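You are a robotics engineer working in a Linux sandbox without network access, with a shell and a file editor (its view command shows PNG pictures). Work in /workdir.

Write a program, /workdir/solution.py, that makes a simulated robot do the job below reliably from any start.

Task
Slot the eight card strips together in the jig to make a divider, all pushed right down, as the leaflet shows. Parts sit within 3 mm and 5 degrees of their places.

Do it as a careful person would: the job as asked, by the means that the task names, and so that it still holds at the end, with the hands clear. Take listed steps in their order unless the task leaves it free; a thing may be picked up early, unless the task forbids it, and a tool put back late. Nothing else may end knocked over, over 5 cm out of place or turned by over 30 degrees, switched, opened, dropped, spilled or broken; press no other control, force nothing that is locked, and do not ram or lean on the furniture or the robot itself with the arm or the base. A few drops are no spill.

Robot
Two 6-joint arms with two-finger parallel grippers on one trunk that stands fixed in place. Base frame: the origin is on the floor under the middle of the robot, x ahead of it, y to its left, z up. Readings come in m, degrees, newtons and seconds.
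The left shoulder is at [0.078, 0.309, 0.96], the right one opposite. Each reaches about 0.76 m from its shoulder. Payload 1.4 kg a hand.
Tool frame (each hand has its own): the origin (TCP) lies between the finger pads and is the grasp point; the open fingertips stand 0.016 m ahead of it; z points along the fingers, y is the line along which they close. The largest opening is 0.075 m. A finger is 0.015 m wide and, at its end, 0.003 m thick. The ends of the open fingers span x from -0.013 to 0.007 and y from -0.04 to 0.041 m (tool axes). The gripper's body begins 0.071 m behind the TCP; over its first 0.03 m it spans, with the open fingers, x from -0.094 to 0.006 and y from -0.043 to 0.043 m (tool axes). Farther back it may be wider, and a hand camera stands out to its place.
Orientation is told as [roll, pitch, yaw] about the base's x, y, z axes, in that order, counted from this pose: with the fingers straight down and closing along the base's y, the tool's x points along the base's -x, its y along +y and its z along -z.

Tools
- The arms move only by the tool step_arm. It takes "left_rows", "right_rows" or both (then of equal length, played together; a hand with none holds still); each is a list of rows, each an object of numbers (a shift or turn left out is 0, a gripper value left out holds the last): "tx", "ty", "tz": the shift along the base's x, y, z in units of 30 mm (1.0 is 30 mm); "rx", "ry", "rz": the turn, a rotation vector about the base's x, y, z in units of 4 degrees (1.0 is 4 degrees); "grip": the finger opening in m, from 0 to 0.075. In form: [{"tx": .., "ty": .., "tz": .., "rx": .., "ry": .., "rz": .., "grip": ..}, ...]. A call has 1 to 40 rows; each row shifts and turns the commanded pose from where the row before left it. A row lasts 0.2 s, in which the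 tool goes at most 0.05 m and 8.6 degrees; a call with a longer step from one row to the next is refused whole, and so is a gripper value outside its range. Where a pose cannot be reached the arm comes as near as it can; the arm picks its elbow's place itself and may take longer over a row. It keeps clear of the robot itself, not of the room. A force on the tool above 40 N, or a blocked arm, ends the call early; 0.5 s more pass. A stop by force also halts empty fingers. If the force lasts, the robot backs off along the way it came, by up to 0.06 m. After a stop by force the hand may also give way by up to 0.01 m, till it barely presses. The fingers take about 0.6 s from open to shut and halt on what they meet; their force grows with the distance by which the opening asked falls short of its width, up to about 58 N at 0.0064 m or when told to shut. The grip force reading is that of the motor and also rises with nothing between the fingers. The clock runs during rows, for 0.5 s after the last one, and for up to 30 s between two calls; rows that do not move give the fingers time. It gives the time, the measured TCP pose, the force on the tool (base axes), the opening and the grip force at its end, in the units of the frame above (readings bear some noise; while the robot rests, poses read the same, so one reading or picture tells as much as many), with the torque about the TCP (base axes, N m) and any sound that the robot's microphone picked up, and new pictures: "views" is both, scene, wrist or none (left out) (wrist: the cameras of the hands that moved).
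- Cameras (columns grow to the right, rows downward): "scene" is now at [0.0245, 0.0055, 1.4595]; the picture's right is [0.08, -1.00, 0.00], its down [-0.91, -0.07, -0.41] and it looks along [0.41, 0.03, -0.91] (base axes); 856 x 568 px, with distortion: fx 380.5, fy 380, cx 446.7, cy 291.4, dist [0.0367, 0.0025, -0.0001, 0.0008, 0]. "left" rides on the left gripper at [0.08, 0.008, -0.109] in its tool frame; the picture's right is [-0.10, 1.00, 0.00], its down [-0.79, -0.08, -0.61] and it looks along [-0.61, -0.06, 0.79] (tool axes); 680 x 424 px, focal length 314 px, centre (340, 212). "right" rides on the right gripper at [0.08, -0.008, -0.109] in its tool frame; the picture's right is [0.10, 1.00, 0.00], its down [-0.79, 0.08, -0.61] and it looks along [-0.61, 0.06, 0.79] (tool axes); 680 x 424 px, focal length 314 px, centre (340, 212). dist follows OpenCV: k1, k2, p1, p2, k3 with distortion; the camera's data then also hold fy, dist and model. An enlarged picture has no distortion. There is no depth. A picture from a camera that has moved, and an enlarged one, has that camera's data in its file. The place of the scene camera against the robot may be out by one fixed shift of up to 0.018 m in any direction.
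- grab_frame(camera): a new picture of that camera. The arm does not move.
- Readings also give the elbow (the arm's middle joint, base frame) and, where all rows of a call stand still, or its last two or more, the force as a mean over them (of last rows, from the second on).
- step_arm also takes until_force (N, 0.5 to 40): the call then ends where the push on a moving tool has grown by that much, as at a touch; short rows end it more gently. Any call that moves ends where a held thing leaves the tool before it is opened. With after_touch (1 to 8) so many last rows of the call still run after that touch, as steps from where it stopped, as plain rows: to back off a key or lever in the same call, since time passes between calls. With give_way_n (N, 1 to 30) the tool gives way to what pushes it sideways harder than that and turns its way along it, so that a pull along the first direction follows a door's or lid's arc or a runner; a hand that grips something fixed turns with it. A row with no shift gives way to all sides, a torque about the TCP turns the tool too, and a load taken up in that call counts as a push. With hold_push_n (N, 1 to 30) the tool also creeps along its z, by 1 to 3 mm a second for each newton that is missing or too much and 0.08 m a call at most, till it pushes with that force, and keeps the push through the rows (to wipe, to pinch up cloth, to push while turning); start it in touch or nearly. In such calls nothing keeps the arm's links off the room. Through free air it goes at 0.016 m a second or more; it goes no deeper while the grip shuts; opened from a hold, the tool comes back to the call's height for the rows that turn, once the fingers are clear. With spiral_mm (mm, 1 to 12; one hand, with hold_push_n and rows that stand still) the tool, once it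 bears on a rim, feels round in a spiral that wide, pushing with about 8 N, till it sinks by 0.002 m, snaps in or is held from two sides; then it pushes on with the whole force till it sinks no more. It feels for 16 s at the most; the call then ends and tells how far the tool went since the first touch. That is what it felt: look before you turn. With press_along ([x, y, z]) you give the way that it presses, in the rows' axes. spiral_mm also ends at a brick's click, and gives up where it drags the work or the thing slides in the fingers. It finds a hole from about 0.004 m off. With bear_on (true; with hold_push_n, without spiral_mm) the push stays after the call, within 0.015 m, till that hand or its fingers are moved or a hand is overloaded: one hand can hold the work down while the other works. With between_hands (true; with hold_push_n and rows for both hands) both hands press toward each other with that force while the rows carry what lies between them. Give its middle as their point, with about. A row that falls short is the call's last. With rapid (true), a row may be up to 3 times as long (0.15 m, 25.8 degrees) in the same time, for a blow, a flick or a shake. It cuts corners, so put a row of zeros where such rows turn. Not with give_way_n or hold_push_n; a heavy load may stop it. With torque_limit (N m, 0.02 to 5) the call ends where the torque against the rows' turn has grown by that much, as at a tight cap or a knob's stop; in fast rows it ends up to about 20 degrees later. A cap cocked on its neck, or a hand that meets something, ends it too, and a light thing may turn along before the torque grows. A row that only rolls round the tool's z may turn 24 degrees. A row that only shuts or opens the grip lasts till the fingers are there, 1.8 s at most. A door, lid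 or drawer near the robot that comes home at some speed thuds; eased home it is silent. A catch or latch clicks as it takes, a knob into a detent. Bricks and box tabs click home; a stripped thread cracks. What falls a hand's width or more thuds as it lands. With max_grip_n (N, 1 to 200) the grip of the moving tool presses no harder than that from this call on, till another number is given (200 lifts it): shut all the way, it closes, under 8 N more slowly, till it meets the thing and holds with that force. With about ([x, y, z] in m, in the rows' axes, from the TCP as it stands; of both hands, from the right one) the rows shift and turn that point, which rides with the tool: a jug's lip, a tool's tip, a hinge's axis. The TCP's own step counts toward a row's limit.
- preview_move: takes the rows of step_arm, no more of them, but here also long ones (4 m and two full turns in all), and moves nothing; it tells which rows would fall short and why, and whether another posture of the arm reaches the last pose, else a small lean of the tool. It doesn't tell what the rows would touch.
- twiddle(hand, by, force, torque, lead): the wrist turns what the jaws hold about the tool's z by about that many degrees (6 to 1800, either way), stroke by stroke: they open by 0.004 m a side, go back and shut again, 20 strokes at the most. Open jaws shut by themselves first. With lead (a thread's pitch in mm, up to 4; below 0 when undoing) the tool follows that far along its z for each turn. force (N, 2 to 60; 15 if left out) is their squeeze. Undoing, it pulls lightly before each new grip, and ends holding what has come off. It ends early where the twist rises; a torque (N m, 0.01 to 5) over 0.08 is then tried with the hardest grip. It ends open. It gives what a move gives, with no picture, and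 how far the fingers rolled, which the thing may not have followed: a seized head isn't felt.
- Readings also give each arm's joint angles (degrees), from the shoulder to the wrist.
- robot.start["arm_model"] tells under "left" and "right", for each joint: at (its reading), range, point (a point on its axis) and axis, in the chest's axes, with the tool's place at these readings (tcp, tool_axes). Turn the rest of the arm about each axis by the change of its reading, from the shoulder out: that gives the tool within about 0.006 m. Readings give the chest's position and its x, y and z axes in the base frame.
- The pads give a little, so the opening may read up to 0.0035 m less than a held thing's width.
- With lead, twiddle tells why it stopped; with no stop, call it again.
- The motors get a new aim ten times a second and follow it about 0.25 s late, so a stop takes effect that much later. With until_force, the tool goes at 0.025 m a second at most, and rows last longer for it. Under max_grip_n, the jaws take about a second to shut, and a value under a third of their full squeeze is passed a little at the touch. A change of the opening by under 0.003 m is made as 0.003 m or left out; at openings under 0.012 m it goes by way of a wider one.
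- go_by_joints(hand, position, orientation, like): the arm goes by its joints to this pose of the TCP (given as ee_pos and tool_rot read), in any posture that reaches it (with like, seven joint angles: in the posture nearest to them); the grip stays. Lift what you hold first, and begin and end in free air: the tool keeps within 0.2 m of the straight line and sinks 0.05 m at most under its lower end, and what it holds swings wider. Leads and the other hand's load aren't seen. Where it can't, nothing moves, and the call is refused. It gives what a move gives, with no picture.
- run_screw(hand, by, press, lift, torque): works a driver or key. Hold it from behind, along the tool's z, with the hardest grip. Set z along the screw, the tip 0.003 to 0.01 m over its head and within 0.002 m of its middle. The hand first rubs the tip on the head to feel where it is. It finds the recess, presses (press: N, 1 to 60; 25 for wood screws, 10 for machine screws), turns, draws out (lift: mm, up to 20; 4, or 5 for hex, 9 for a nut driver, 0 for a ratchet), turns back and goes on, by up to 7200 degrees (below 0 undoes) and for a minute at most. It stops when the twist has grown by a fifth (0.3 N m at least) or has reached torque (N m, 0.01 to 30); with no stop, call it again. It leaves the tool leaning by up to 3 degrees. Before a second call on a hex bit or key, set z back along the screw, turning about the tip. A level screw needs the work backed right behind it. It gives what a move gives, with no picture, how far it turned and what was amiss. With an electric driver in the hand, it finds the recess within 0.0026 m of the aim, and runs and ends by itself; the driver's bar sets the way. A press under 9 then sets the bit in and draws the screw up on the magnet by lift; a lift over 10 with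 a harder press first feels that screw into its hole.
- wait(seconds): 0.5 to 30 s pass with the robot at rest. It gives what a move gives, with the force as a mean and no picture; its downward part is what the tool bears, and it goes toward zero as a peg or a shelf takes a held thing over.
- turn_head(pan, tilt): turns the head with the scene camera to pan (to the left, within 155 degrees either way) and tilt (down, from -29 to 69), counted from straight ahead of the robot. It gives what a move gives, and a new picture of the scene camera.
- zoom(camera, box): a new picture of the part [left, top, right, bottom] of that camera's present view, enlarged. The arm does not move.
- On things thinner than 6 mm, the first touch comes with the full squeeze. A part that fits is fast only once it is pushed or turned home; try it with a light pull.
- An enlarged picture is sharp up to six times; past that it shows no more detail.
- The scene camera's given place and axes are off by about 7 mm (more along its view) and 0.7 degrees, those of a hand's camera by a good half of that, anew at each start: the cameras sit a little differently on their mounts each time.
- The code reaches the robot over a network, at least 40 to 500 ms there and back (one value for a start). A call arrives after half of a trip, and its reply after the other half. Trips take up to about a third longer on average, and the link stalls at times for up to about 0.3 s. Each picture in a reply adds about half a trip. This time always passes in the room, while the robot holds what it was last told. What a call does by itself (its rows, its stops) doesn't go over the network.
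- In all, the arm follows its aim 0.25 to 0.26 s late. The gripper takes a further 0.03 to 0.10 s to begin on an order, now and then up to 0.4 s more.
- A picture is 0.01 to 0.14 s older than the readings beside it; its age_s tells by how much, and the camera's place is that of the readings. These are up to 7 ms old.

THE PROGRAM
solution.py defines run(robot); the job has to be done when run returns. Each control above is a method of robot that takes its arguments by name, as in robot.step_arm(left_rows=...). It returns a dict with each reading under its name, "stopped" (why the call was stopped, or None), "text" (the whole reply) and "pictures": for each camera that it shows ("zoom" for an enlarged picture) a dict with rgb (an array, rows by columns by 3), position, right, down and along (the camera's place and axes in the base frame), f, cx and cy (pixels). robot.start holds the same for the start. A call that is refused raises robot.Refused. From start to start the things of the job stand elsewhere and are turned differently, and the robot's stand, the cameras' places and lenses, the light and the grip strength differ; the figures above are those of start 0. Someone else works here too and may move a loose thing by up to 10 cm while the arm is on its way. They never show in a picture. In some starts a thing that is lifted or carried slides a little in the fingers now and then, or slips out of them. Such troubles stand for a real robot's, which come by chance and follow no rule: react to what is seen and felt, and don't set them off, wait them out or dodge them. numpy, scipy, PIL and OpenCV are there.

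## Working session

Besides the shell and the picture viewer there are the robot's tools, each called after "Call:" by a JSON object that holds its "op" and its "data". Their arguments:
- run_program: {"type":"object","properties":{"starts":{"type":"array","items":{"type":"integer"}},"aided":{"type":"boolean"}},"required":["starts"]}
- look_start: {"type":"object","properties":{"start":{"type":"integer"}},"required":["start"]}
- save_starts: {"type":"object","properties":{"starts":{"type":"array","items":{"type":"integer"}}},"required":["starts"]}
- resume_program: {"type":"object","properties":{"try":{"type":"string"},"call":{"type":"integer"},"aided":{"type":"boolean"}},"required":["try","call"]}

Start 0 reads:
time: 0.0
left_ee_pos: [0.2827, 0.4345, 0.9646]
left_tool_rot: [-0.2, 0.9, 0.5]
left_wrist_force: [-1.0, -0.5, -0.4]
left_ft_torque: [0.02, 0.05, -0.03]
left_grip_width: 0.0749
left_grip_force: 0.1
left_joint angles: [-26.7, 6.7, 0.0, 101.1, 73.0, 90.2, -26.2]
left_elbow: [0.105, 0.3229, 1.222]
right_ee_pos: [0.2412, -0.4888, 0.9935]
right_tool_rot: [-0.4, 0.1, -0.6]
right_wrist_force: [0.3, -0.1, 0.4]
right_ft_torque: [0.0, 0.02, -0.02]
right_grip_width: 0.0749
right_grip_force: 0.1
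right_joint angles: [-39.9, 4.6, 0.0, 96.7, 78.5, 90.4, -39.3]
right_elbow: [0.0921, -0.326, 1.2231]
chest position: [0.0001, 0.0, 0.96]
chest axes: [[1.0, 0.0, 0.0], [0.0, 1.0, 0.0], [0.0, 0.0, 1.0]]
head pan, tilt: [4.4, 65.6]
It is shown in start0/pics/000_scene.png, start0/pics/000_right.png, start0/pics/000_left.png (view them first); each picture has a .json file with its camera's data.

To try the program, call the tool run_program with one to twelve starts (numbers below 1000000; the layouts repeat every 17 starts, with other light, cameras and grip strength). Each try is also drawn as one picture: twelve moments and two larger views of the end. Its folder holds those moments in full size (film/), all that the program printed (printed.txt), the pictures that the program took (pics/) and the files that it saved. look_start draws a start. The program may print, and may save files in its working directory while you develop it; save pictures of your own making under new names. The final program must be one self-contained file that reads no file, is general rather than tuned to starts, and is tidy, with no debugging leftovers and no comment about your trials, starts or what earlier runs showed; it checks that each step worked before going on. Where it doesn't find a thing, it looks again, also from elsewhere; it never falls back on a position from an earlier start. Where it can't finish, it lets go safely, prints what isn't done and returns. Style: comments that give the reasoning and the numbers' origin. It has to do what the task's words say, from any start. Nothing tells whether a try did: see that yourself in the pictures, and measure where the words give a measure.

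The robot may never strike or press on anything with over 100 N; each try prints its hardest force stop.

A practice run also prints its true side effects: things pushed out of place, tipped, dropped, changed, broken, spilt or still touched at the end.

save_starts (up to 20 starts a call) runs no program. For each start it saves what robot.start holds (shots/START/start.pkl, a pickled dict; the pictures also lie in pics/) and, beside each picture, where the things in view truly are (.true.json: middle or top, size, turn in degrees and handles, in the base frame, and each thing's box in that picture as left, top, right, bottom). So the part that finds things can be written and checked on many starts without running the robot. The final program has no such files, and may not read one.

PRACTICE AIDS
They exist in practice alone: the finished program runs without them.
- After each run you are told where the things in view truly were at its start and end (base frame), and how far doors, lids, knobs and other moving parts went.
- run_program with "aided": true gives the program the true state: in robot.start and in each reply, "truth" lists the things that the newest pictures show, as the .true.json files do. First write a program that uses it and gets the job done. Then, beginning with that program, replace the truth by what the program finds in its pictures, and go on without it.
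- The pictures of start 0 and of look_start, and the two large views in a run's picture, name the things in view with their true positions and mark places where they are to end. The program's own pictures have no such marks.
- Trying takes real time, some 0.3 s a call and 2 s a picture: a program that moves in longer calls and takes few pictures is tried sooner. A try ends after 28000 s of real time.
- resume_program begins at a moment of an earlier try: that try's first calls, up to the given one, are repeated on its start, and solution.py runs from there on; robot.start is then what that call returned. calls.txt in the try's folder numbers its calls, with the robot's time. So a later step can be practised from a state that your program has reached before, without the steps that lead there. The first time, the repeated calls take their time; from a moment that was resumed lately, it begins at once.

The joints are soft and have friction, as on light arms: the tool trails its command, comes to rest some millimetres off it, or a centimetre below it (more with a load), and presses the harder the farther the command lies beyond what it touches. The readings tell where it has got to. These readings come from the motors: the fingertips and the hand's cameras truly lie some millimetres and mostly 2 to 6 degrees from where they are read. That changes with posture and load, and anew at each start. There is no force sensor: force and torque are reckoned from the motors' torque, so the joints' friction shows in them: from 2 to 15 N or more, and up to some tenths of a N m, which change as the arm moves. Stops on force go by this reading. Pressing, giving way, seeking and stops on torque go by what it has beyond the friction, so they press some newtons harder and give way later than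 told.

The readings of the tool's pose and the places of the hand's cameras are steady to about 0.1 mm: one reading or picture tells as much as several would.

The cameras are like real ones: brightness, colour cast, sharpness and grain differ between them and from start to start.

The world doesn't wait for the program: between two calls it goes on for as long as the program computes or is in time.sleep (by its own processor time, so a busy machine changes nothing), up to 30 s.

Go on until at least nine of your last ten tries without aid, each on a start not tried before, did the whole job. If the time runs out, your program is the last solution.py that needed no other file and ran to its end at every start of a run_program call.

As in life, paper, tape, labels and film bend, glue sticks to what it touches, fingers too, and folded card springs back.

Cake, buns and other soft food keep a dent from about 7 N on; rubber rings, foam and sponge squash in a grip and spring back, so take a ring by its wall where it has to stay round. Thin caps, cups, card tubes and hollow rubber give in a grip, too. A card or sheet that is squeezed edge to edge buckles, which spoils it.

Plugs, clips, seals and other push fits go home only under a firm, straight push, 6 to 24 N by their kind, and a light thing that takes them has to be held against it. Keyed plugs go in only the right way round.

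```bash
cd /workdir; ls -laR . | head -50; for f in start0/pics/*.json; do echo $f; cat $f; echo; done; nproc; free -g; python3 -c "import cv2, scipy, numpy; print(cv2.__version__, scipy.__version__, numpy.__version__)"
```

```text
.:
total 16
drwxr-xr-x  4 agent agent 4096 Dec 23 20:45 .
drwxr-xr-x 22 root  root  4096 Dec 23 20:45 ..
drwxr-xr-x  2 agent agent 4096 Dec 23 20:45 pics
drwxr-xr-x  3 agent agent 4096 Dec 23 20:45 start0

./pics:
total 8
drwxr-xr-x 2 agent agent 4096 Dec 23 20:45 .
drwxr-xr-x 4 agent agent 4096 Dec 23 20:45 ..

./start0:
total 12
drwxr-xr-x 3 agent agent 4096 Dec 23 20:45 .
drwxr-xr-x 4 agent agent 4096 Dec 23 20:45 ..
drwxr-xr-x 2 agent agent 4096 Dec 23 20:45 pics

./start0/pics:
total 1444
drwxr-xr-x 2 agent agent   4096 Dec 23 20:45 .
drwxr-xr-x 3 agent agent   4096 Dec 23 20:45 ..
-rw-r--r-- 1 agent agent    197 Jan  1  1970 000_left.json
-rw-r--r-- 1 agent agent 374770 Jan  1  1970 000_left.png
-rw-r--r-- 1 agent agent    200 Jan  1  1970 000_right.json
-rw-r--r-- 1 agent agent 332141 Jan  1  1970 000_right.png
-rw-r--r-- 1 agent agent    275 Jan  1  1970 000_scene.json
-rw-r--r-- 1 agent agent 744217 Jan  1  1970 000_scene.png
start0/pics/000_left.json
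{"position": [0.2047, 0.4418, 1.075], "right": [0.0893, 0.996, -0.0042], "down": [0.7959, -0.0688, 0.6016], "along": [0.599, -0.0571, -0.7987], "f": 313.9, "cx": 340.0, "cy": 212.0, "age_s": 0.038}
start0/pics/000_right.json
{"position": [0.1613, -0.4948, 1.1034], "right": [-0.0872, 0.9962, -0.0057], "down": [0.7879, 0.0724, 0.6115], "along": [0.6095, 0.0488, -0.7912], "f": 313.9, "cx": 340.0, "cy": 212.0, "age_s": 0.023}
start0/pics/000_scene.json
{"position": [0.0245, 0.0055, 1.4595], "right": [0.0773, -0.997, 0.0], "down": [-0.9079, -0.0704, -0.4132], "along": [0.4119, 0.0319, -0.9107], "f": 380.5, "cx": 446.7, "cy": 291.4, "fy": 380.0, "dist": [0.0367, 0.0025, -0.0001, 0.0008, 0], "model": "radial", "age_s": 0.051}
2
               total        used        free      shared  buff/cache   available
Mem:               3           0           3           0           0           3
Swap:              0           0           0
4.12.0 1.16.1 2.3.5
```

View /workdir/start0/pics/000_scene.png

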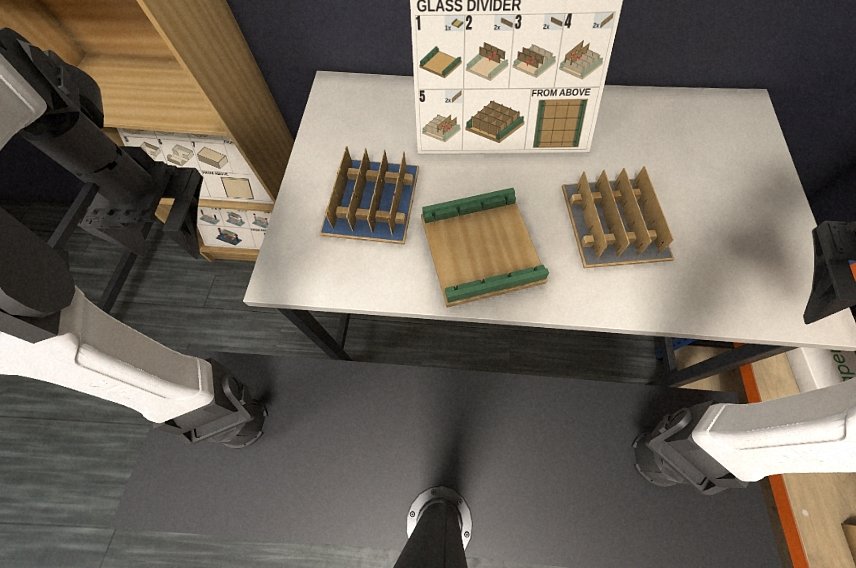

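View /workdir/start0/pics/000_right.png

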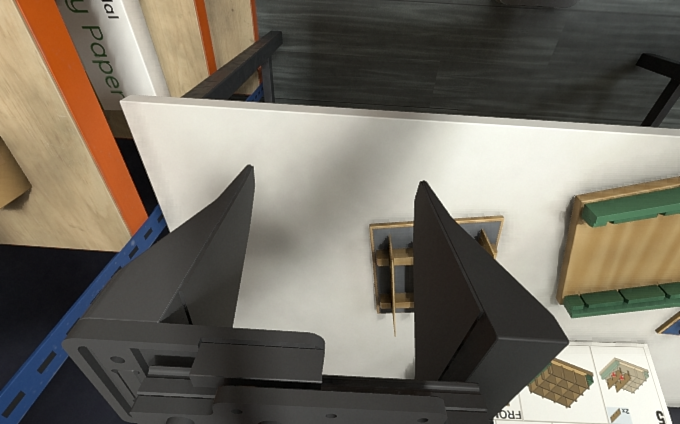

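View /workdir/start0/pics/000_left.png

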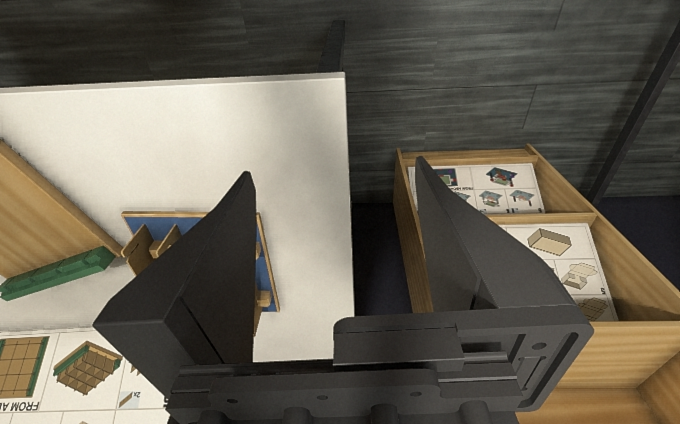

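Call:
{"op": "look_start", "data": {"start": 0}}

```text
time: 0.0
left_ee_pos: [0.2827, 0.4345, 0.9646]
left_tool_rot: [-0.2, 0.9, 0.5]
left_wrist_force: [-1.0, -0.5, -0.4]
left_ft_torque: [0.02, 0.05, -0.03]
left_grip_width: 0.0749
left_grip_force: 0.1
left_joint angles: [-26.7, 6.7, 0.0, 101.1, 73.0, 90.2, -26.2]
left_elbow: [0.105, 0.3229, 1.222]
right_ee_pos: [0.2412, -0.4888, 0.9935]
right_tool_rot: [-0.4, 0.1, -0.6]
right_wrist_force: [0.3, -0.1, 0.4]
right_ft_torque: [0.0, 0.02, -0.02]
right_grip_width: 0.0749
right_grip_force: 0.1
right_joint angles: [-39.9, 4.6, 0.0, 96.7, 78.5, 90.4, -39.3]
right_elbow: [0.0921, -0.326, 1.2231]
chest position: [0.0001, 0.0, 0.96]
chest axes: [[1.0, 0.0, 0.0], [0.0, 1.0, 0.0], [0.0, 0.0, 1.0]]
head pan, tilt: [4.4, 65.6]
pictures: runs/001_start0/pics/000_scene.png, runs/001_start0/pics/000_right.png, runs/001_start0/pics/000_left.png
```

Call:
{"op": "save_starts", "data": {"starts": [0,1,2,3,4,5,6,7,8,9,10,11,12,13,14,15,16]}}

```text
shots/0: start.pkl, 
shots/1: start.pkl, pics/000_scene.true.json, pics/000_right.true.json, pics/000_left.true.json
shots/2: start.pkl, pics/000_scene.true.json, pics/000_right.true.json, pics/000_left.true.json
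shots/3: start.pkl, 
shots/4: start.pkl, pics/000_scene.true.json, pics/000_right.true.json, pics/000_left.true.json
shots/5: start.pkl, pics/000_scene.true.json, pics/000_right.true.json, pics/000_left.true.json
shots/6: start.pkl, pics/000_scene.true.json, pics/000_right.true.json, pics/000_left.true.json
shots/7: start.pkl, pics/000_scene.true.json, pics/000_right.true.json, pics/000_left.true.json
shots/8: start.pkl, pics/000_scene.true.json, pics/000_right.true.json, pics/000_left.true.json
shots/9: start.pkl, pics/000_scene.true.json, pics/000_right.true.json, pics/000_left.true.json
shots/10: start.pkl, pics/000_scene.true.json, pics/000_right.true.json, pics/000_left.true.json
shots/11: start.pkl, pics/000_scene.true.json, pics/000_right.true.json, pics/000_left.true.json
shots/12: start.pkl, pics/000_scene.true.json, pics/000_right.true.json, pics/000_left.true.json
shots/13: start.pkl, 
shots/14: start.pkl, 
shots/15: start.pkl, pics/000_scene.true.json, pics/000_right.true.json, pics/000_left.true.json
shots/16: start.pkl, pics/000_scene.true.json, pics/000_right.true.json, pics/000_left.true.json
```

```bash
cd /workdir; ls -R shots/0 shots/1 runs; cat shots/1/pics/000_scene.true.json; echo; python3 -c "
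import pickle
d=pickle.load(open('shots/1/start.pkl','rb'))
for k,v in d.items():
    if k=='pictures':
        for c,p in v.items(): print(c,{a:(b if a!='rgb' else b.shape) for a,b in p.items()})
    else: print(k,':',v)
"
```

```text
runs:
001_start0

runs/001_start0:
pics

runs/001_start0/pics:
000_left.json
000_left.png
000_right.json
000_right.png
000_scene.json
000_scene.png

shots/0:
pics
start.pkl

shots/0/pics:
000_left.json
000_left.png
000_right.json
000_right.png
000_scene.json
000_scene.png

shots/1:
pics
start.pkl

shots/1/pics:
000_left.json
000_left.png
000_left.true.json
000_right.json
000_right.png
000_right.true.json
000_scene.json
000_scene.png
000_scene.true.json
{"time_s": 0.0, "things": [{"name": "divider jig", "centre": [0.443, -0.035, 0.763], "size": [0.228, 0.216, 0.046], "yaw": 86.0, "tilt": 0, "foot_top_z": [0.74, 0.786], "box": [395, 246, 523, 354]}, {"name": "divider strip", "centre": [0.383, 0.315, 0.777], "size": [0.191, 0.002, 0.056], "yaw": 4.0, "tilt": 0, "foot_top_z": [0.749, 0.805], "box": [250, 281, 274, 392]}, {"name": "divider strip", "centre": [0.386, 0.271, 0.777], "size": [0.191, 0.002, 0.056], "yaw": 4.0, "tilt": 0, "foot_top_z": [0.749, 0.805], "box": [278, 278, 297, 388]}, {"name": "divider strip", "centre": [0.389, 0.227, 0.777], "size": [0.191, 0.002, 0.056], "yaw": 4.0, "tilt": 0, "foot_top_z": [0.749, 0.805], "box": [306, 275, 320, 384]}, {"name": "divider strip", "centre": [0.392, 0.183, 0.777], "size": [0.191, 0.002, 0.056], "yaw": 4.0, "tilt": 0, "foot_top_z": [0.749, 0.805], "box": [334, 336, 343, 380]}, {"name": "divider strip", "centre": [0.5, -0.247, 0.777], "size": [0.191, 0.002, 0.056], "yaw": -23.0, "tilt": 180, "foot_top_z": [0.749, 0.805], "box": [550, 218, 577, 309]}, {"name": "divider strip", "centre": [0.482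, -0.287, 0.777], "size": [0.191, 0.002, 0.056], "yaw": -23.0, "tilt": 180, "foot_top_z": [0.749, 0.805], "box": [573, 223, 600, 317]}, {"name": "divider strip", "centre": [0.465, -0.328, 0.777], "size": [0.191, 0.002, 0.056], "yaw": -23.0, "tilt": 180, "foot_top_z": [0.749, 0.805], "box": [597, 229, 623, 324]}, {"name": "divider strip", "centre": [0.447, -0.368, 0.777], "size": [0.191, 0.002, 0.056], "yaw": -23.0, "tilt": 180, "foot_top_z": [0.749, 0.805], "box": [622, 235, 647, 331]}, {"name": "blue strip rack", "centre": [0.388, 0.249, 0.754], "size": [0.19, 0.22, 0.029], "yaw": -86.0, "tilt": 0, "foot_top_z": [0.74, 0.769], "box": [246, 283, 360, 403]}, {"name": "grey strip rack", "centre": [0.474, -0.307, 0.754], "size": [0.19, 0.22, 0.029], "yaw": -113.0, "tilt": 0, "foot_top_z": [0.74, 0.769], "box": [533, 227, 650, 344]}]}
stopped : None
text : time: 0.0
left_ee_pos: [0.2641, 0.0639, 0.9676]
left_tool_rot: [-0.8, 0.0, -0.7]
left_wrist_force: [-0.3, 0.3, -0.7]
left_ft_torque: [-0.02, -0.01, 0.0]
left_grip_width: 0.075
left_grip_force: 0.0
left_joint angles: [43.4, 15.0, 0.0, 90.4, 74.1, 89.5, 42.7]
left_elbow: [0.124, 0.2391, 1.2151]
right_ee_pos: [0.2472, -0.4831, 1.0085]
right_tool_rot: [-0.2, 0.0, -0.5]
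right_wrist_force: [-0.5, 0.1, 0.2]
right_ft_torque: [-0.01, 0.03, 0.0]
right_grip_width: 0.075
right_grip_force: 0.1
right_joint angles: [-38.3, 5.2, 0.0, 92.7, 82.0, 90.1, -37.9]
right_elbow: [0.094, -0.3269, 1.2231]
chest position: [-0.0001, -0.0002, 0.9601]
chest axes: [[1.0, 0.0, 0.0], [0.0, 1.0, 0.0], [0.0, 0.0, 1.0]]
head pan, tilt: [-2.8, 59.6]
time : 0.0
left_ee_pos : [0.2641, 0.0639, 0.9676]
left_tool_rot : [-0.8, 0.0, -0.7]
left_wrist_force : [-0.3, 0.3, -0.7]
left_ft_torque : [-0.02, -0.01, 0.0]
left_grip_width : 0.075
left_grip_force : 0.0
left_joint angles : [43.4, 15.0, 0.0, 90.4, 74.1, 89.5, 42.7]
left_elbow : [0.124, 0.2391, 1.2151]
right_ee_pos : [0.2472, -0.4831, 1.0085]
right_tool_rot : [-0.2, 0.0, -0.5]
right_wrist_force : [-0.5, 0.1, 0.2]
right_ft_torque : [-0.01, 0.03, 0.0]
right_grip_width : 0.075
right_grip_force : 0.1
right_joint angles : [-38.3, 5.2, 0.0, 92.7, 82.0, 90.1, -37.9]
right_elbow : [0.094, -0.3269, 1.2231]
chest position : [-0.0001, -0.0002, 0.9601]
chest axes : [[1.0, 0.0, 0.0], [0.0, 1.0, 0.0], [0.0, 0.0, 1.0]]
head pan, tilt : [-2.8, 59.6]
scene {'position': array([ 0.0342, -0.0039,  1.4674]), 'right': array([-0.0497, -0.9988,  0.    ]), 'down': array([-0.8615,  0.0428, -0.5059]), 'along': array([ 0.5053, -0.0251, -0.8626]), 'f': 418.9, 'cx': 446.7, 'cy': 291.4, 'fy': 418.4, 'dist': array([ 0.0367,  0.0025, -0.0001,  0.0008,  0.    ]), 'model': 'radial', 'age_s': 0.026, 'rgb': (568, 856, 3)}
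right {'position': array([ 0.1669, -0.4901,  1.1186]), 'right': array([-0.0879,  0.9961, -0.0037]), 'down': array([0.7878, 0.0717, 0.6117]), 'along': array([ 0.6096,  0.0508, -0.791 ]), 'f': 313.9, 'cx': 340.0, 'cy': 212.0, 'age_s': 0.038, 'rgb': (424, 680, 3)}
left {'position': array([0.1839, 0.0751, 1.0763]), 'right': array([ 0.1104,  0.9938, -0.014 ]), 'down': array([ 0.7861, -0.0787,  0.6131]), 'along': array([ 0.6083, -0.0787, -0.7898]), 'f': 313.9, 'cx': 340.0, 'cy': 212.0, 'age_s': 0.019, 'rgb': (424, 680, 3)}
arm_model : {'left': {'at': [43.36, 14.98, 0.0, 90.38, 74.08, 89.46, 42.71], 'range': [[-148.0, 173.0], [-88.0, 118.0], [0.0, 0.0], [2.0, 175.0], [-88.0, 88.0], [2.0, 178.0], [-118.0, 118.0]], 'point': [[0.06, 0.3, -0.0409], [0.0745, 0.2862, 0.0], [0.0745, 0.2862, 0.0], [0.1241, 0.2394, 0.255], [0.3075, 0.0663, 0.248], [0.3367, 0.0387, 0.1744], [0.308, 0.0653, 0.1387]], 'axis': [[0.0, 0.0, -1.0], [0.6866, 0.727, 0.0], [0.0, 0.0, 0.0], [0.6866, 0.727, 0.0], [0.6866, 0.727, 0.0], [0.727, -0.6866, 0.0098], [-0.0007, 0.0136, 0.9999]], 'slides': [False, False, False, False, False, False, False], 'tcp': [0.2641, 0.064, 0.0077], 'tool_axes': [[-0.9999, 0.0115, -0.0008], [0.0115, 0.9998, -0.0136], [0.0007, -0.0136, -0.9999]]}, 'right': {'at': [-38.34, 5.16, 0.0, 92.67, 82.03, 90.12, -37.86], 'range': [[-148.0, 173.0], [-88.0, 118.0], [0.0, 0.0], [2.0, 175.0], [-88.0, 88.0], [2.0, 178.0], [-118.0, 118.0]], 'point': [[0.06, -0.3, -0.0409], [0.0757, -0.3124, 0.0], [0.0757, -0.3124, 0.0], [0.0943, -0.3271, 0.2629], [0.2911, -0.4827, 0.289], [0.3222, -0.5074, 0.2151], [0.2912, -0.483, 0.1797]], 'axis': [[0.0, 0.0, 1.0], [0.6203, 0.7843, 0.0], [0.0, 0.0, 0.0], [0.6203, 0.7843, 0.0], [0.6203, 0.7843, 0.0], [-0.7843, 0.6203, -0.0025], [0.0007, -0.0031, -1.0]], 'slides': [False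, False, False, False, False, False, False], 'tcp': [0.2473, -0.483, 0.0487], 'tool_axes': [[-1.0, 0.0083, -0.0007], [0.0083, 1.0, -0.0031], [0.0007, -0.0031, -1.0]]}}
```

View /workdir/runs/001_start0/pics/000_scene.png

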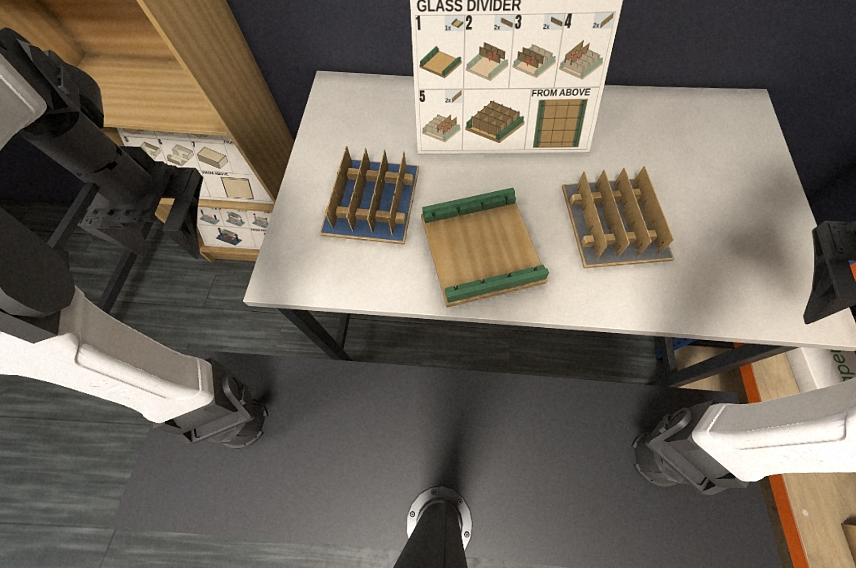

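```bash
cd /workdir; mkdir -p dev view; python3 -c "
import cv2, numpy as np, json, os
ims=[]
for s in range(17):
    im=cv2.imread(f'shots/{s}/pics/000_scene.png')
    im=cv2.resize(im,(642,426),interpolation=cv2.INTER_AREA)
    cv2.putText(im,str(s),(10,30),0,1,(0,0,255),2)
    ims.append(im)
ims.append(ims[0]*0)
for k in range(2):
    cv2.imwrite(f'view/all{k}.png',np.vstack([np.hstack(ims[k*9+r*3:k*9+r*3+3]) for r in range(3)]))
for s in range(17):
    f=f'shots/{s}/pics/000_scene.true.json'
    if os.path.exists(f):
        print('--',s)
        for t in json.load(open(f))['things']:
            print('  ',t['name'],t.get('centre'),t['size'],t['yaw'],t['tilt'],t['foot_top_z'])
"
```

```text
-- 1
   divider jig [0.443, -0.035, 0.763] [0.228, 0.216, 0.046] 86.0 0 [0.74, 0.786]
   divider strip [0.383, 0.315, 0.777] [0.191, 0.002, 0.056] 4.0 0 [0.749, 0.805]
   divider strip [0.386, 0.271, 0.777] [0.191, 0.002, 0.056] 4.0 0 [0.749, 0.805]
   divider strip [0.389, 0.227, 0.777] [0.191, 0.002, 0.056] 4.0 0 [0.749, 0.805]
   divider strip [0.392, 0.183, 0.777] [0.191, 0.002, 0.056] 4.0 0 [0.749, 0.805]
   divider strip [0.5, -0.247, 0.777] [0.191, 0.002, 0.056] -23.0 180 [0.749, 0.805]
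   divider strip [0.482, -0.287, 0.777] [0.191, 0.002, 0.056] -23.0 180 [0.749, 0.805]
   divider strip [0.465, -0.328, 0.777] [0.191, 0.002, 0.056] -23.0 180 [0.749, 0.805]
   divider strip [0.447, -0.368, 0.777] [0.191, 0.002, 0.056] -23.0 180 [0.749, 0.805]
   blue strip rack [0.388, 0.249, 0.754] [0.19, 0.22, 0.029] -86.0 0 [0.74, 0.769]
   grey strip rack [0.474, -0.307, 0.754] [0.19, 0.22, 0.029] -113.0 0 [0.74, 0.769]
-- 2
   divider jig [0.393, -0.027, 0.763] [0.228, 0.216, 0.046] 91.0 0 [0.74, 0.786]
   divider strip [0.359, 0.28, 0.777] [0.191, 0.002, 0.056] 5.0 0 [0.749, 0.805]
   divider strip [0.363, 0.236, 0.777] [0.191, 0.002, 0.056] 5.0 0 [0.749, 0.805]
   divider strip [0.366, 0.192, 0.777] [0.191, 0.002, 0.056] 5.0 0 [0.749, 0.805]
   divider strip [0.37, 0.148, 0.777] [0.191, 0.002, 0.056] 5.0 0 [0.749, 0.805]
   divider strip [0.398, -0.284, 0.777] [0.191, 0.002, 0.056] -26.0 180 [0.749, 0.805]
   divider strip [0.378, -0.323, 0.777] [0.191, 0.002, 0.056] -26.0 180 [0.749, 0.805]
   divider strip [0.359, -0.363, 0.777] [0.191, 0.002, 0.056] -26.0 180 [0.749, 0.805]
   divider strip [0.34, -0.402, 0.777] [0.191, 0.002, 0.056] -26.0 180 [0.749, 0.805]
   blue strip rack [0.365, 0.214, 0.754] [0.19, 0.22, 0.029] -85.0 0 [0.74, 0.769]
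   grey strip rack [0.369, -0.343, 0.754] [0.19, 0.22, 0.029] -116.0 0 [0.74, 0.769]
   divider leaflet [0.654, 0.021, 0.873] [0.42, 0.193, 0.265] -89.0 0 [0.74, 1.005]
-- 4
   divider jig [0.498, 0.002, 0.763] [0.228, 0.216, 0.046] 75.0 0 [0.74, 0.786]
   divider strip [0.453, 0.356, 0.777] [0.191, 0.002, 0.056] 31.0 0 [0.749, 0.805]
   divider strip [0.476, 0.318, 0.777] [0.191, 0.002, 0.056] 31.0 0 [0.749, 0.805]
   divider strip [0.499, 0.28, 0.777] [0.191, 0.002, 0.056] 31.0 0 [0.749, 0.805]
   divider strip [0.521, 0.243, 0.777] [0.191, 0.002, 0.056] 31.0 0 [0.749, 0.805]
   divider strip [0.463, -0.198, 0.777] [0.191, 0.002, 0.056] -1.0 180 [0.749, 0.805]
   divider strip [0.463, -0.242, 0.777] [0.191, 0.002, 0.056] -1.0 180 [0.749, 0.805]
   divider strip [0.462, -0.286, 0.777] [0.191, 0.002, 0.056] -1.0 180 [0.749, 0.805]
   divider strip [0.462, -0.33, 0.777] [0.191, 0.002, 0.056] -1.0 180 [0.749, 0.805]
   blue strip rack [0.487, 0.299, 0.754] [0.19, 0.22, 0.029] -59.0 0 [0.74, 0.769]
   grey strip rack [0.462, -0.264, 0.754] [0.19, 0.22, 0.029] -91.0 0 [0.74, 0.769]
   large taped parcel [0.25, -0.88, 0.829] [0.169, 0.224, 0.063] -2.0 0 [0.798, 0.861]
-- 5
   divider jig [0.369, -0.027, 0.763] [0.228, 0.216, 0.046] -88.0 0 [0.74, 0.786]
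   divider strip [0.494, 0.318, 0.777] [0.191, 0.002, 0.056] -11.0 0 [0.749, 0.805]
   divider strip [0.486, 0.275, 0.777] [0.191, 0.002, 0.056] -11.0 0 [0.749, 0.805]
   divider strip [0.477, 0.232, 0.777] [0.191, 0.002, 0.056] -11.0 0 [0.749, 0.805]
   divider strip [0.469, 0.189, 0.777] [0.191, 0.002, 0.056] -11.0 0 [0.749, 0.805]
   divider strip [0.487, -0.257, 0.777] [0.191, 0.002, 0.056] 9.0 180 [0.749, 0.805]
   divider strip [0.494, -0.301, 0.777] [0.191, 0.002, 0.056] 9.0 180 [0.749, 0.805]
   divider strip [0.501, -0.344, 0.777] [0.191, 0.002, 0.056] 9.0 180 [0.749, 0.805]
   divider strip [0.508, -0.388, 0.777] [0.191, 0.002, 0.056] 9.0 180 [0.749, 0.805]
   blue strip rack [0.482, 0.253, 0.754] [0.19, 0.22, 0.029] -101.0 0 [0.74, 0.769]
   grey strip rack [0.497, -0.322, 0.754] [0.19, 0.22, 0.029] -81.0 0 [0.74, 0.769]
-- 6
   divider jig [0.4, -0.067, 0.763] [0.228, 0.216, 0.046] -20.0 0 [0.74, 0.786]
   divider strip [0.384, 0.278, 0.777] [0.191, 0.002, 0.056] -3.0 0 [0.749, 0.805]
   divider strip [0.381, 0.234, 0.777] [0.191, 0.002, 0.056] -3.0 0 [0.749, 0.805]
   divider strip [0.379, 0.19, 0.777] [0.191, 0.002, 0.056] -3.0 0 [0.749, 0.805]
   divider strip [0.377, 0.146, 0.777] [0.191, 0.002, 0.056] -3.0 0 [0.749, 0.805]
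   divider strip [0.417, -0.273, 0.777] [0.191, 0.002, 0.056] -8.0 180 [0.749, 0.805]
   divider strip [0.411, -0.316, 0.777] [0.191, 0.002, 0.056] -8.0 180 [0.749, 0.805]
   divider strip [0.405, -0.36, 0.777] [0.191, 0.002, 0.056] -8.0 180 [0.749, 0.805]
   divider strip [0.399, -0.403, 0.777] [0.191, 0.002, 0.056] -8.0 180 [0.749, 0.805]
   grey strip rack [0.408, -0.338, 0.754] [0.19, 0.22, 0.029] -98.0 0 [0.74, 0.769]
   blue strip rack [0.38, 0.212, 0.754] [0.19, 0.22, 0.029] -93.0 0 [0.74, 0.769]
-- 7
   divider jig [0.509, 0.102, 0.763] [0.228, 0.216, 0.046] 78.0 0 [0.74, 0.786]
   divider strip [0.52, 0.421, 0.777] [0.191, 0.002, 0.056] 2.0 0 [0.749, 0.805]
   divider strip [0.522, 0.377, 0.777] [0.191, 0.002, 0.056] 2.0 0 [0.749, 0.805]
   divider strip [0.524, 0.333, 0.777] [0.191, 0.002, 0.056] 2.0 0 [0.749, 0.805]
   divider strip [0.526, 0.289, 0.777] [0.191, 0.002, 0.056] 2.0 0 [0.749, 0.805]
   divider strip [0.552, -0.112, 0.777] [0.191, 0.002, 0.056] 14.0 180 [0.749, 0.805]
   divider strip [0.562, -0.154, 0.777] [0.191, 0.002, 0.056] 14.0 180 [0.749, 0.805]
   divider strip [0.573, -0.197, 0.777] [0.191, 0.002, 0.056] 14.0 180 [0.749, 0.805]
   divider strip [0.583, -0.24, 0.777] [0.191, 0.002, 0.056] 14.0 180 [0.749, 0.805]
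   blue strip rack [0.523, 0.355, 0.754] [0.19, 0.22, 0.029] -88.0 0 [0.74, 0.769]
   large taped parcel [0.35, -0.83, 0.829] [0.169, 0.224, 0.063] -2.0 0 [0.798, 0.861]
   grey strip rack [0.567, -0.176, 0.754] [0.19, 0.22, 0.029] -76.0 0 [0.74, 0.769]
-- 8
   divider jig [0.475, 0.025, 0.763] [0.228, 0.216, 0.046] 38.0 0 [0.74, 0.786]
   divider strip [0.567, 0.376, 0.777] [0.191, 0.002, 0.056] -4.0 0 [0.749, 0.805]
   divider strip [0.564, 0.332, 0.777] [0.191, 0.002, 0.056] -4.0 0 [0.749, 0.805]
   divider strip [0.56, 0.288, 0.777] [0.191, 0.002, 0.056] -4.0 0 [0.749, 0.805]
   divider strip [0.557, 0.244, 0.777] [0.191, 0.002, 0.056] -4.0 0 [0.749, 0.805]
   divider strip [0.495, -0.225, 0.777] [0.191, 0.002, 0.056] 21.0 180 [0.749, 0.805]
   divider strip [0.511, -0.266, 0.777] [0.191, 0.002, 0.056] 21.0 180 [0.749, 0.805]
   divider strip [0.527, -0.307, 0.777] [0.191, 0.002, 0.056] 21.0 180 [0.749, 0.805]
   divider strip [0.543, -0.348, 0.777] [0.191, 0.002, 0.056] 21.0 180 [0.749, 0.805]
   grey strip rack [0.519, -0.287, 0.754] [0.19, 0.22, 0.029] -69.0 0 [0.74, 0.769]
   blue strip rack [0.562, 0.31, 0.754] [0.19, 0.22, 0.029] -94.0 0 [0.74, 0.769]
   large taped parcel [0.3, -0.88, 0.829] [0.169, 0.224, 0.063] -2.0 0 [0.798, 0.861]
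-- 9
   divider jig [0.499, 0.008, 0.763] [0.228, 0.216, 0.046] -96.0 0 [0.74, 0.786]
   divider strip [0.386, 0.358, 0.777] [0.191, 0.002, 0.056] 8.0 0 [0.749, 0.805]
   divider strip [0.392, 0.314, 0.777] [0.191, 0.002, 0.056] 8.0 0 [0.749, 0.805]
   divider strip [0.398, 0.271, 0.777] [0.191, 0.002, 0.056] 8.0 0 [0.749, 0.805]
   divider strip [0.404, 0.227, 0.777] [0.191, 0.002, 0.056] 8.0 0 [0.749, 0.805]
   divider strip [0.476, -0.174, 0.777] [0.191, 0.002, 0.056] -4.0 180 [0.749, 0.805]
   divider strip [0.474, -0.218, 0.777] [0.191, 0.002, 0.056] -4.0 180 [0.749, 0.805]
   divider strip [0.471, -0.262, 0.777] [0.191, 0.002, 0.056] -4.0 180 [0.749, 0.805]
   divider strip [0.468, -0.306, 0.777] [0.191, 0.002, 0.056] -4.0 180 [0.749, 0.805]
   blue strip rack [0.395, 0.292, 0.754] [0.19, 0.22, 0.029] -82.0 0 [0.74, 0.769]
   grey strip rack [0.472, -0.24, 0.754] [0.19, 0.22, 0.029] -94.0 0 [0.74, 0.769]
-- 10
   divider jig [0.496, 0.108, 0.763] [0.228, 0.216, 0.046] 171.0 0 [0.74, 0.786]
   divider strip [0.494, 0.425, 0.777] [0.191, 0.002, 0.056] 9.0 0 [0.749, 0.805]
   divider strip [0.501, 0.382, 0.777] [0.191, 0.002, 0.056] 9.0 0 [0.749, 0.805]
   divider strip [0.508, 0.338, 0.777] [0.191, 0.002, 0.056] 9.0 0 [0.749, 0.805]
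   divider strip [0.515, 0.295, 0.777] [0.191, 0.002, 0.056] 9.0 0 [0.749, 0.805]
   divider strip [0.465, -0.141, 0.777] [0.191, 0.002, 0.056] -14.0 180 [0.749, 0.805]
   divider strip [0.454, -0.183, 0.777] [0.191, 0.002, 0.056] -14.0 180 [0.749, 0.805]
   divider strip [0.443, -0.226, 0.777] [0.191, 0.002, 0.056] -14.0 180 [0.749, 0.805]
   divider strip [0.432, -0.269, 0.777] [0.191, 0.002, 0.056] -14.0 180 [0.749, 0.805]
   grey strip rack [0.448, -0.205, 0.754] [0.19, 0.22, 0.029] -104.0 0 [0.74, 0.769]
   blue strip rack [0.504, 0.36, 0.754] [0.19, 0.22, 0.029] -81.0 0 [0.74, 0.769]
   large taped parcel [0.3, -0.83, 0.829] [0.169, 0.224, 0.063] -2.0 0 [0.798, 0.861]
-- 11
   divider jig [0.454, 0.055, 0.763] [0.228, 0.216, 0.046] -173.0 0 [0.74, 0.786]
   divider strip [0.484, 0.407, 0.777] [0.191, 0.002, 0.056] -32.0 0 [0.749, 0.805]
   divider strip [0.46, 0.37, 0.777] [0.191, 0.002, 0.056] -32.0 0 [0.749, 0.805]
   divider strip [0.437, 0.333, 0.777] [0.191, 0.002, 0.056] -32.0 0 [0.749, 0.805]
   divider strip [0.413, 0.296, 0.777] [0.191, 0.002, 0.056] -32.0 0 [0.749, 0.805]
   divider strip [0.416, -0.147, 0.777] [0.191, 0.002, 0.056] 16.0 180 [0.749, 0.805]
   divider strip [0.428, -0.19, 0.777] [0.191, 0.002, 0.056] 16.0 180 [0.749, 0.805]
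   divider strip [0.44, -0.232, 0.777] [0.191, 0.002, 0.056] 16.0 180 [0.749, 0.805]
   divider strip [0.452, -0.274, 0.777] [0.191, 0.002, 0.056] 16.0 180 [0.749, 0.805]
   blue strip rack [0.449, 0.352, 0.754] [0.19, 0.22, 0.029] -122.0 0 [0.74, 0.769]
   grey strip rack [0.434, -0.211, 0.754] [0.19, 0.22, 0.029] -74.0 0 [0.74, 0.769]
   large taped parcel [0.25, -0.83, 0.829] [0.169, 0.224, 0.063] -2.0 0 [0.798, 0.861]
-- 12
   divider jig [0.521, -0.052, 0.763] [0.228, 0.216, 0.046] 150.0 0 [0.74, 0.786]
   divider strip [0.546, 0.276, 0.777] [0.191, 0.002, 0.056] 0.0 0 [0.749, 0.805]
   divider strip [0.546, 0.232, 0.777] [0.191, 0.002, 0.056] 0.0 0 [0.749, 0.805]
   divider strip [0.546, 0.188, 0.777] [0.191, 0.002, 0.056] 0.0 0 [0.749, 0.805]
   divider strip [0.546, 0.144, 0.777] [0.191, 0.002, 0.056] 0.0 0 [0.749, 0.805]
   divider strip [0.547, -0.307, 0.777] [0.191, 0.002, 0.056] -2.0 180 [0.749, 0.805]
   divider strip [0.545, -0.351, 0.777] [0.191, 0.002, 0.056] -2.0 180 [0.749, 0.805]
   divider strip [0.543, -0.395, 0.777] [0.191, 0.002, 0.056] -2.0 180 [0.749, 0.805]
   divider strip [0.541, -0.439, 0.777] [0.191, 0.002, 0.056] -2.0 180 [0.749, 0.805]
   blue strip rack [0.546, 0.21, 0.754] [0.19, 0.22, 0.029] -90.0 0 [0.74, 0.769]
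   grey strip rack [0.544, -0.373, 0.754] [0.19, 0.22, 0.029] -92.0 0 [0.74, 0.769]
-- 15
   divider jig [0.421, -0.06, 0.763] [0.228, 0.216, 0.046] 31.0 0 [0.74, 0.786]
   divider strip [0.446, 0.276, 0.777] [0.191, 0.002, 0.056] 0.0 0 [0.749, 0.805]
   divider strip [0.446, 0.232, 0.777] [0.191, 0.002, 0.056] 0.0 0 [0.749, 0.805]
   divider strip [0.446, 0.188, 0.777] [0.191, 0.002, 0.056] 0.0 0 [0.749, 0.805]
   divider strip [0.446, 0.144, 0.777] [0.191, 0.002, 0.056] 0.0 0 [0.749, 0.805]
   divider strip [0.395, -0.291, 0.777] [0.191, 0.002, 0.056] -7.0 180 [0.749, 0.805]
   divider strip [0.39, -0.335, 0.777] [0.191, 0.002, 0.056] -7.0 180 [0.749, 0.805]
   divider strip [0.385, -0.378, 0.777] [0.191, 0.002, 0.056] -7.0 180 [0.749, 0.805]
   divider strip [0.379, -0.422, 0.777] [0.191, 0.002, 0.056] -7.0 180 [0.749, 0.805]
   blue strip rack [0.446, 0.21, 0.754] [0.19, 0.22, 0.029] -90.0 0 [0.74, 0.769]
   grey strip rack [0.387, -0.356, 0.754] [0.19, 0.22, 0.029] -97.0 0 [0.74, 0.769]
-- 16
   divider jig [0.555, -0.089, 0.763] [0.228, 0.216, 0.046] -21.0 0 [0.74, 0.786]
   divider strip [0.526, 0.275, 0.777] [0.191, 0.002, 0.056] 4.0 0 [0.749, 0.805]
   divider strip [0.529, 0.231, 0.777] [0.191, 0.002, 0.056] 4.0 0 [0.749, 0.805]
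   divider strip [0.532, 0.187, 0.777] [0.191, 0.002, 0.056] 4.0 0 [0.749, 0.805]
   divider strip [0.536, 0.143, 0.777] [0.191, 0.002, 0.056] 4.0 0 [0.749, 0.805]
   divider strip [0.587, -0.298, 0.777] [0.191, 0.002, 0.056] -11.0 180 [0.749, 0.805]
   divider strip [0.578, -0.341, 0.777] [0.191, 0.002, 0.056] -11.0 180 [0.749, 0.805]
   divider strip [0.569, -0.385, 0.777] [0.191, 0.002, 0.056] -11.0 180 [0.749, 0.805]
   divider strip [0.561, -0.428, 0.777] [0.191, 0.002, 0.056] -11.0 180 [0.749, 0.805]
   blue strip rack [0.531, 0.209, 0.754] [0.19, 0.22, 0.029] -86.0 0 [0.74, 0.769]
   grey strip rack [0.574, -0.363, 0.754] [0.19, 0.22, 0.029] -101.0 0 [0.74, 0.769]
```

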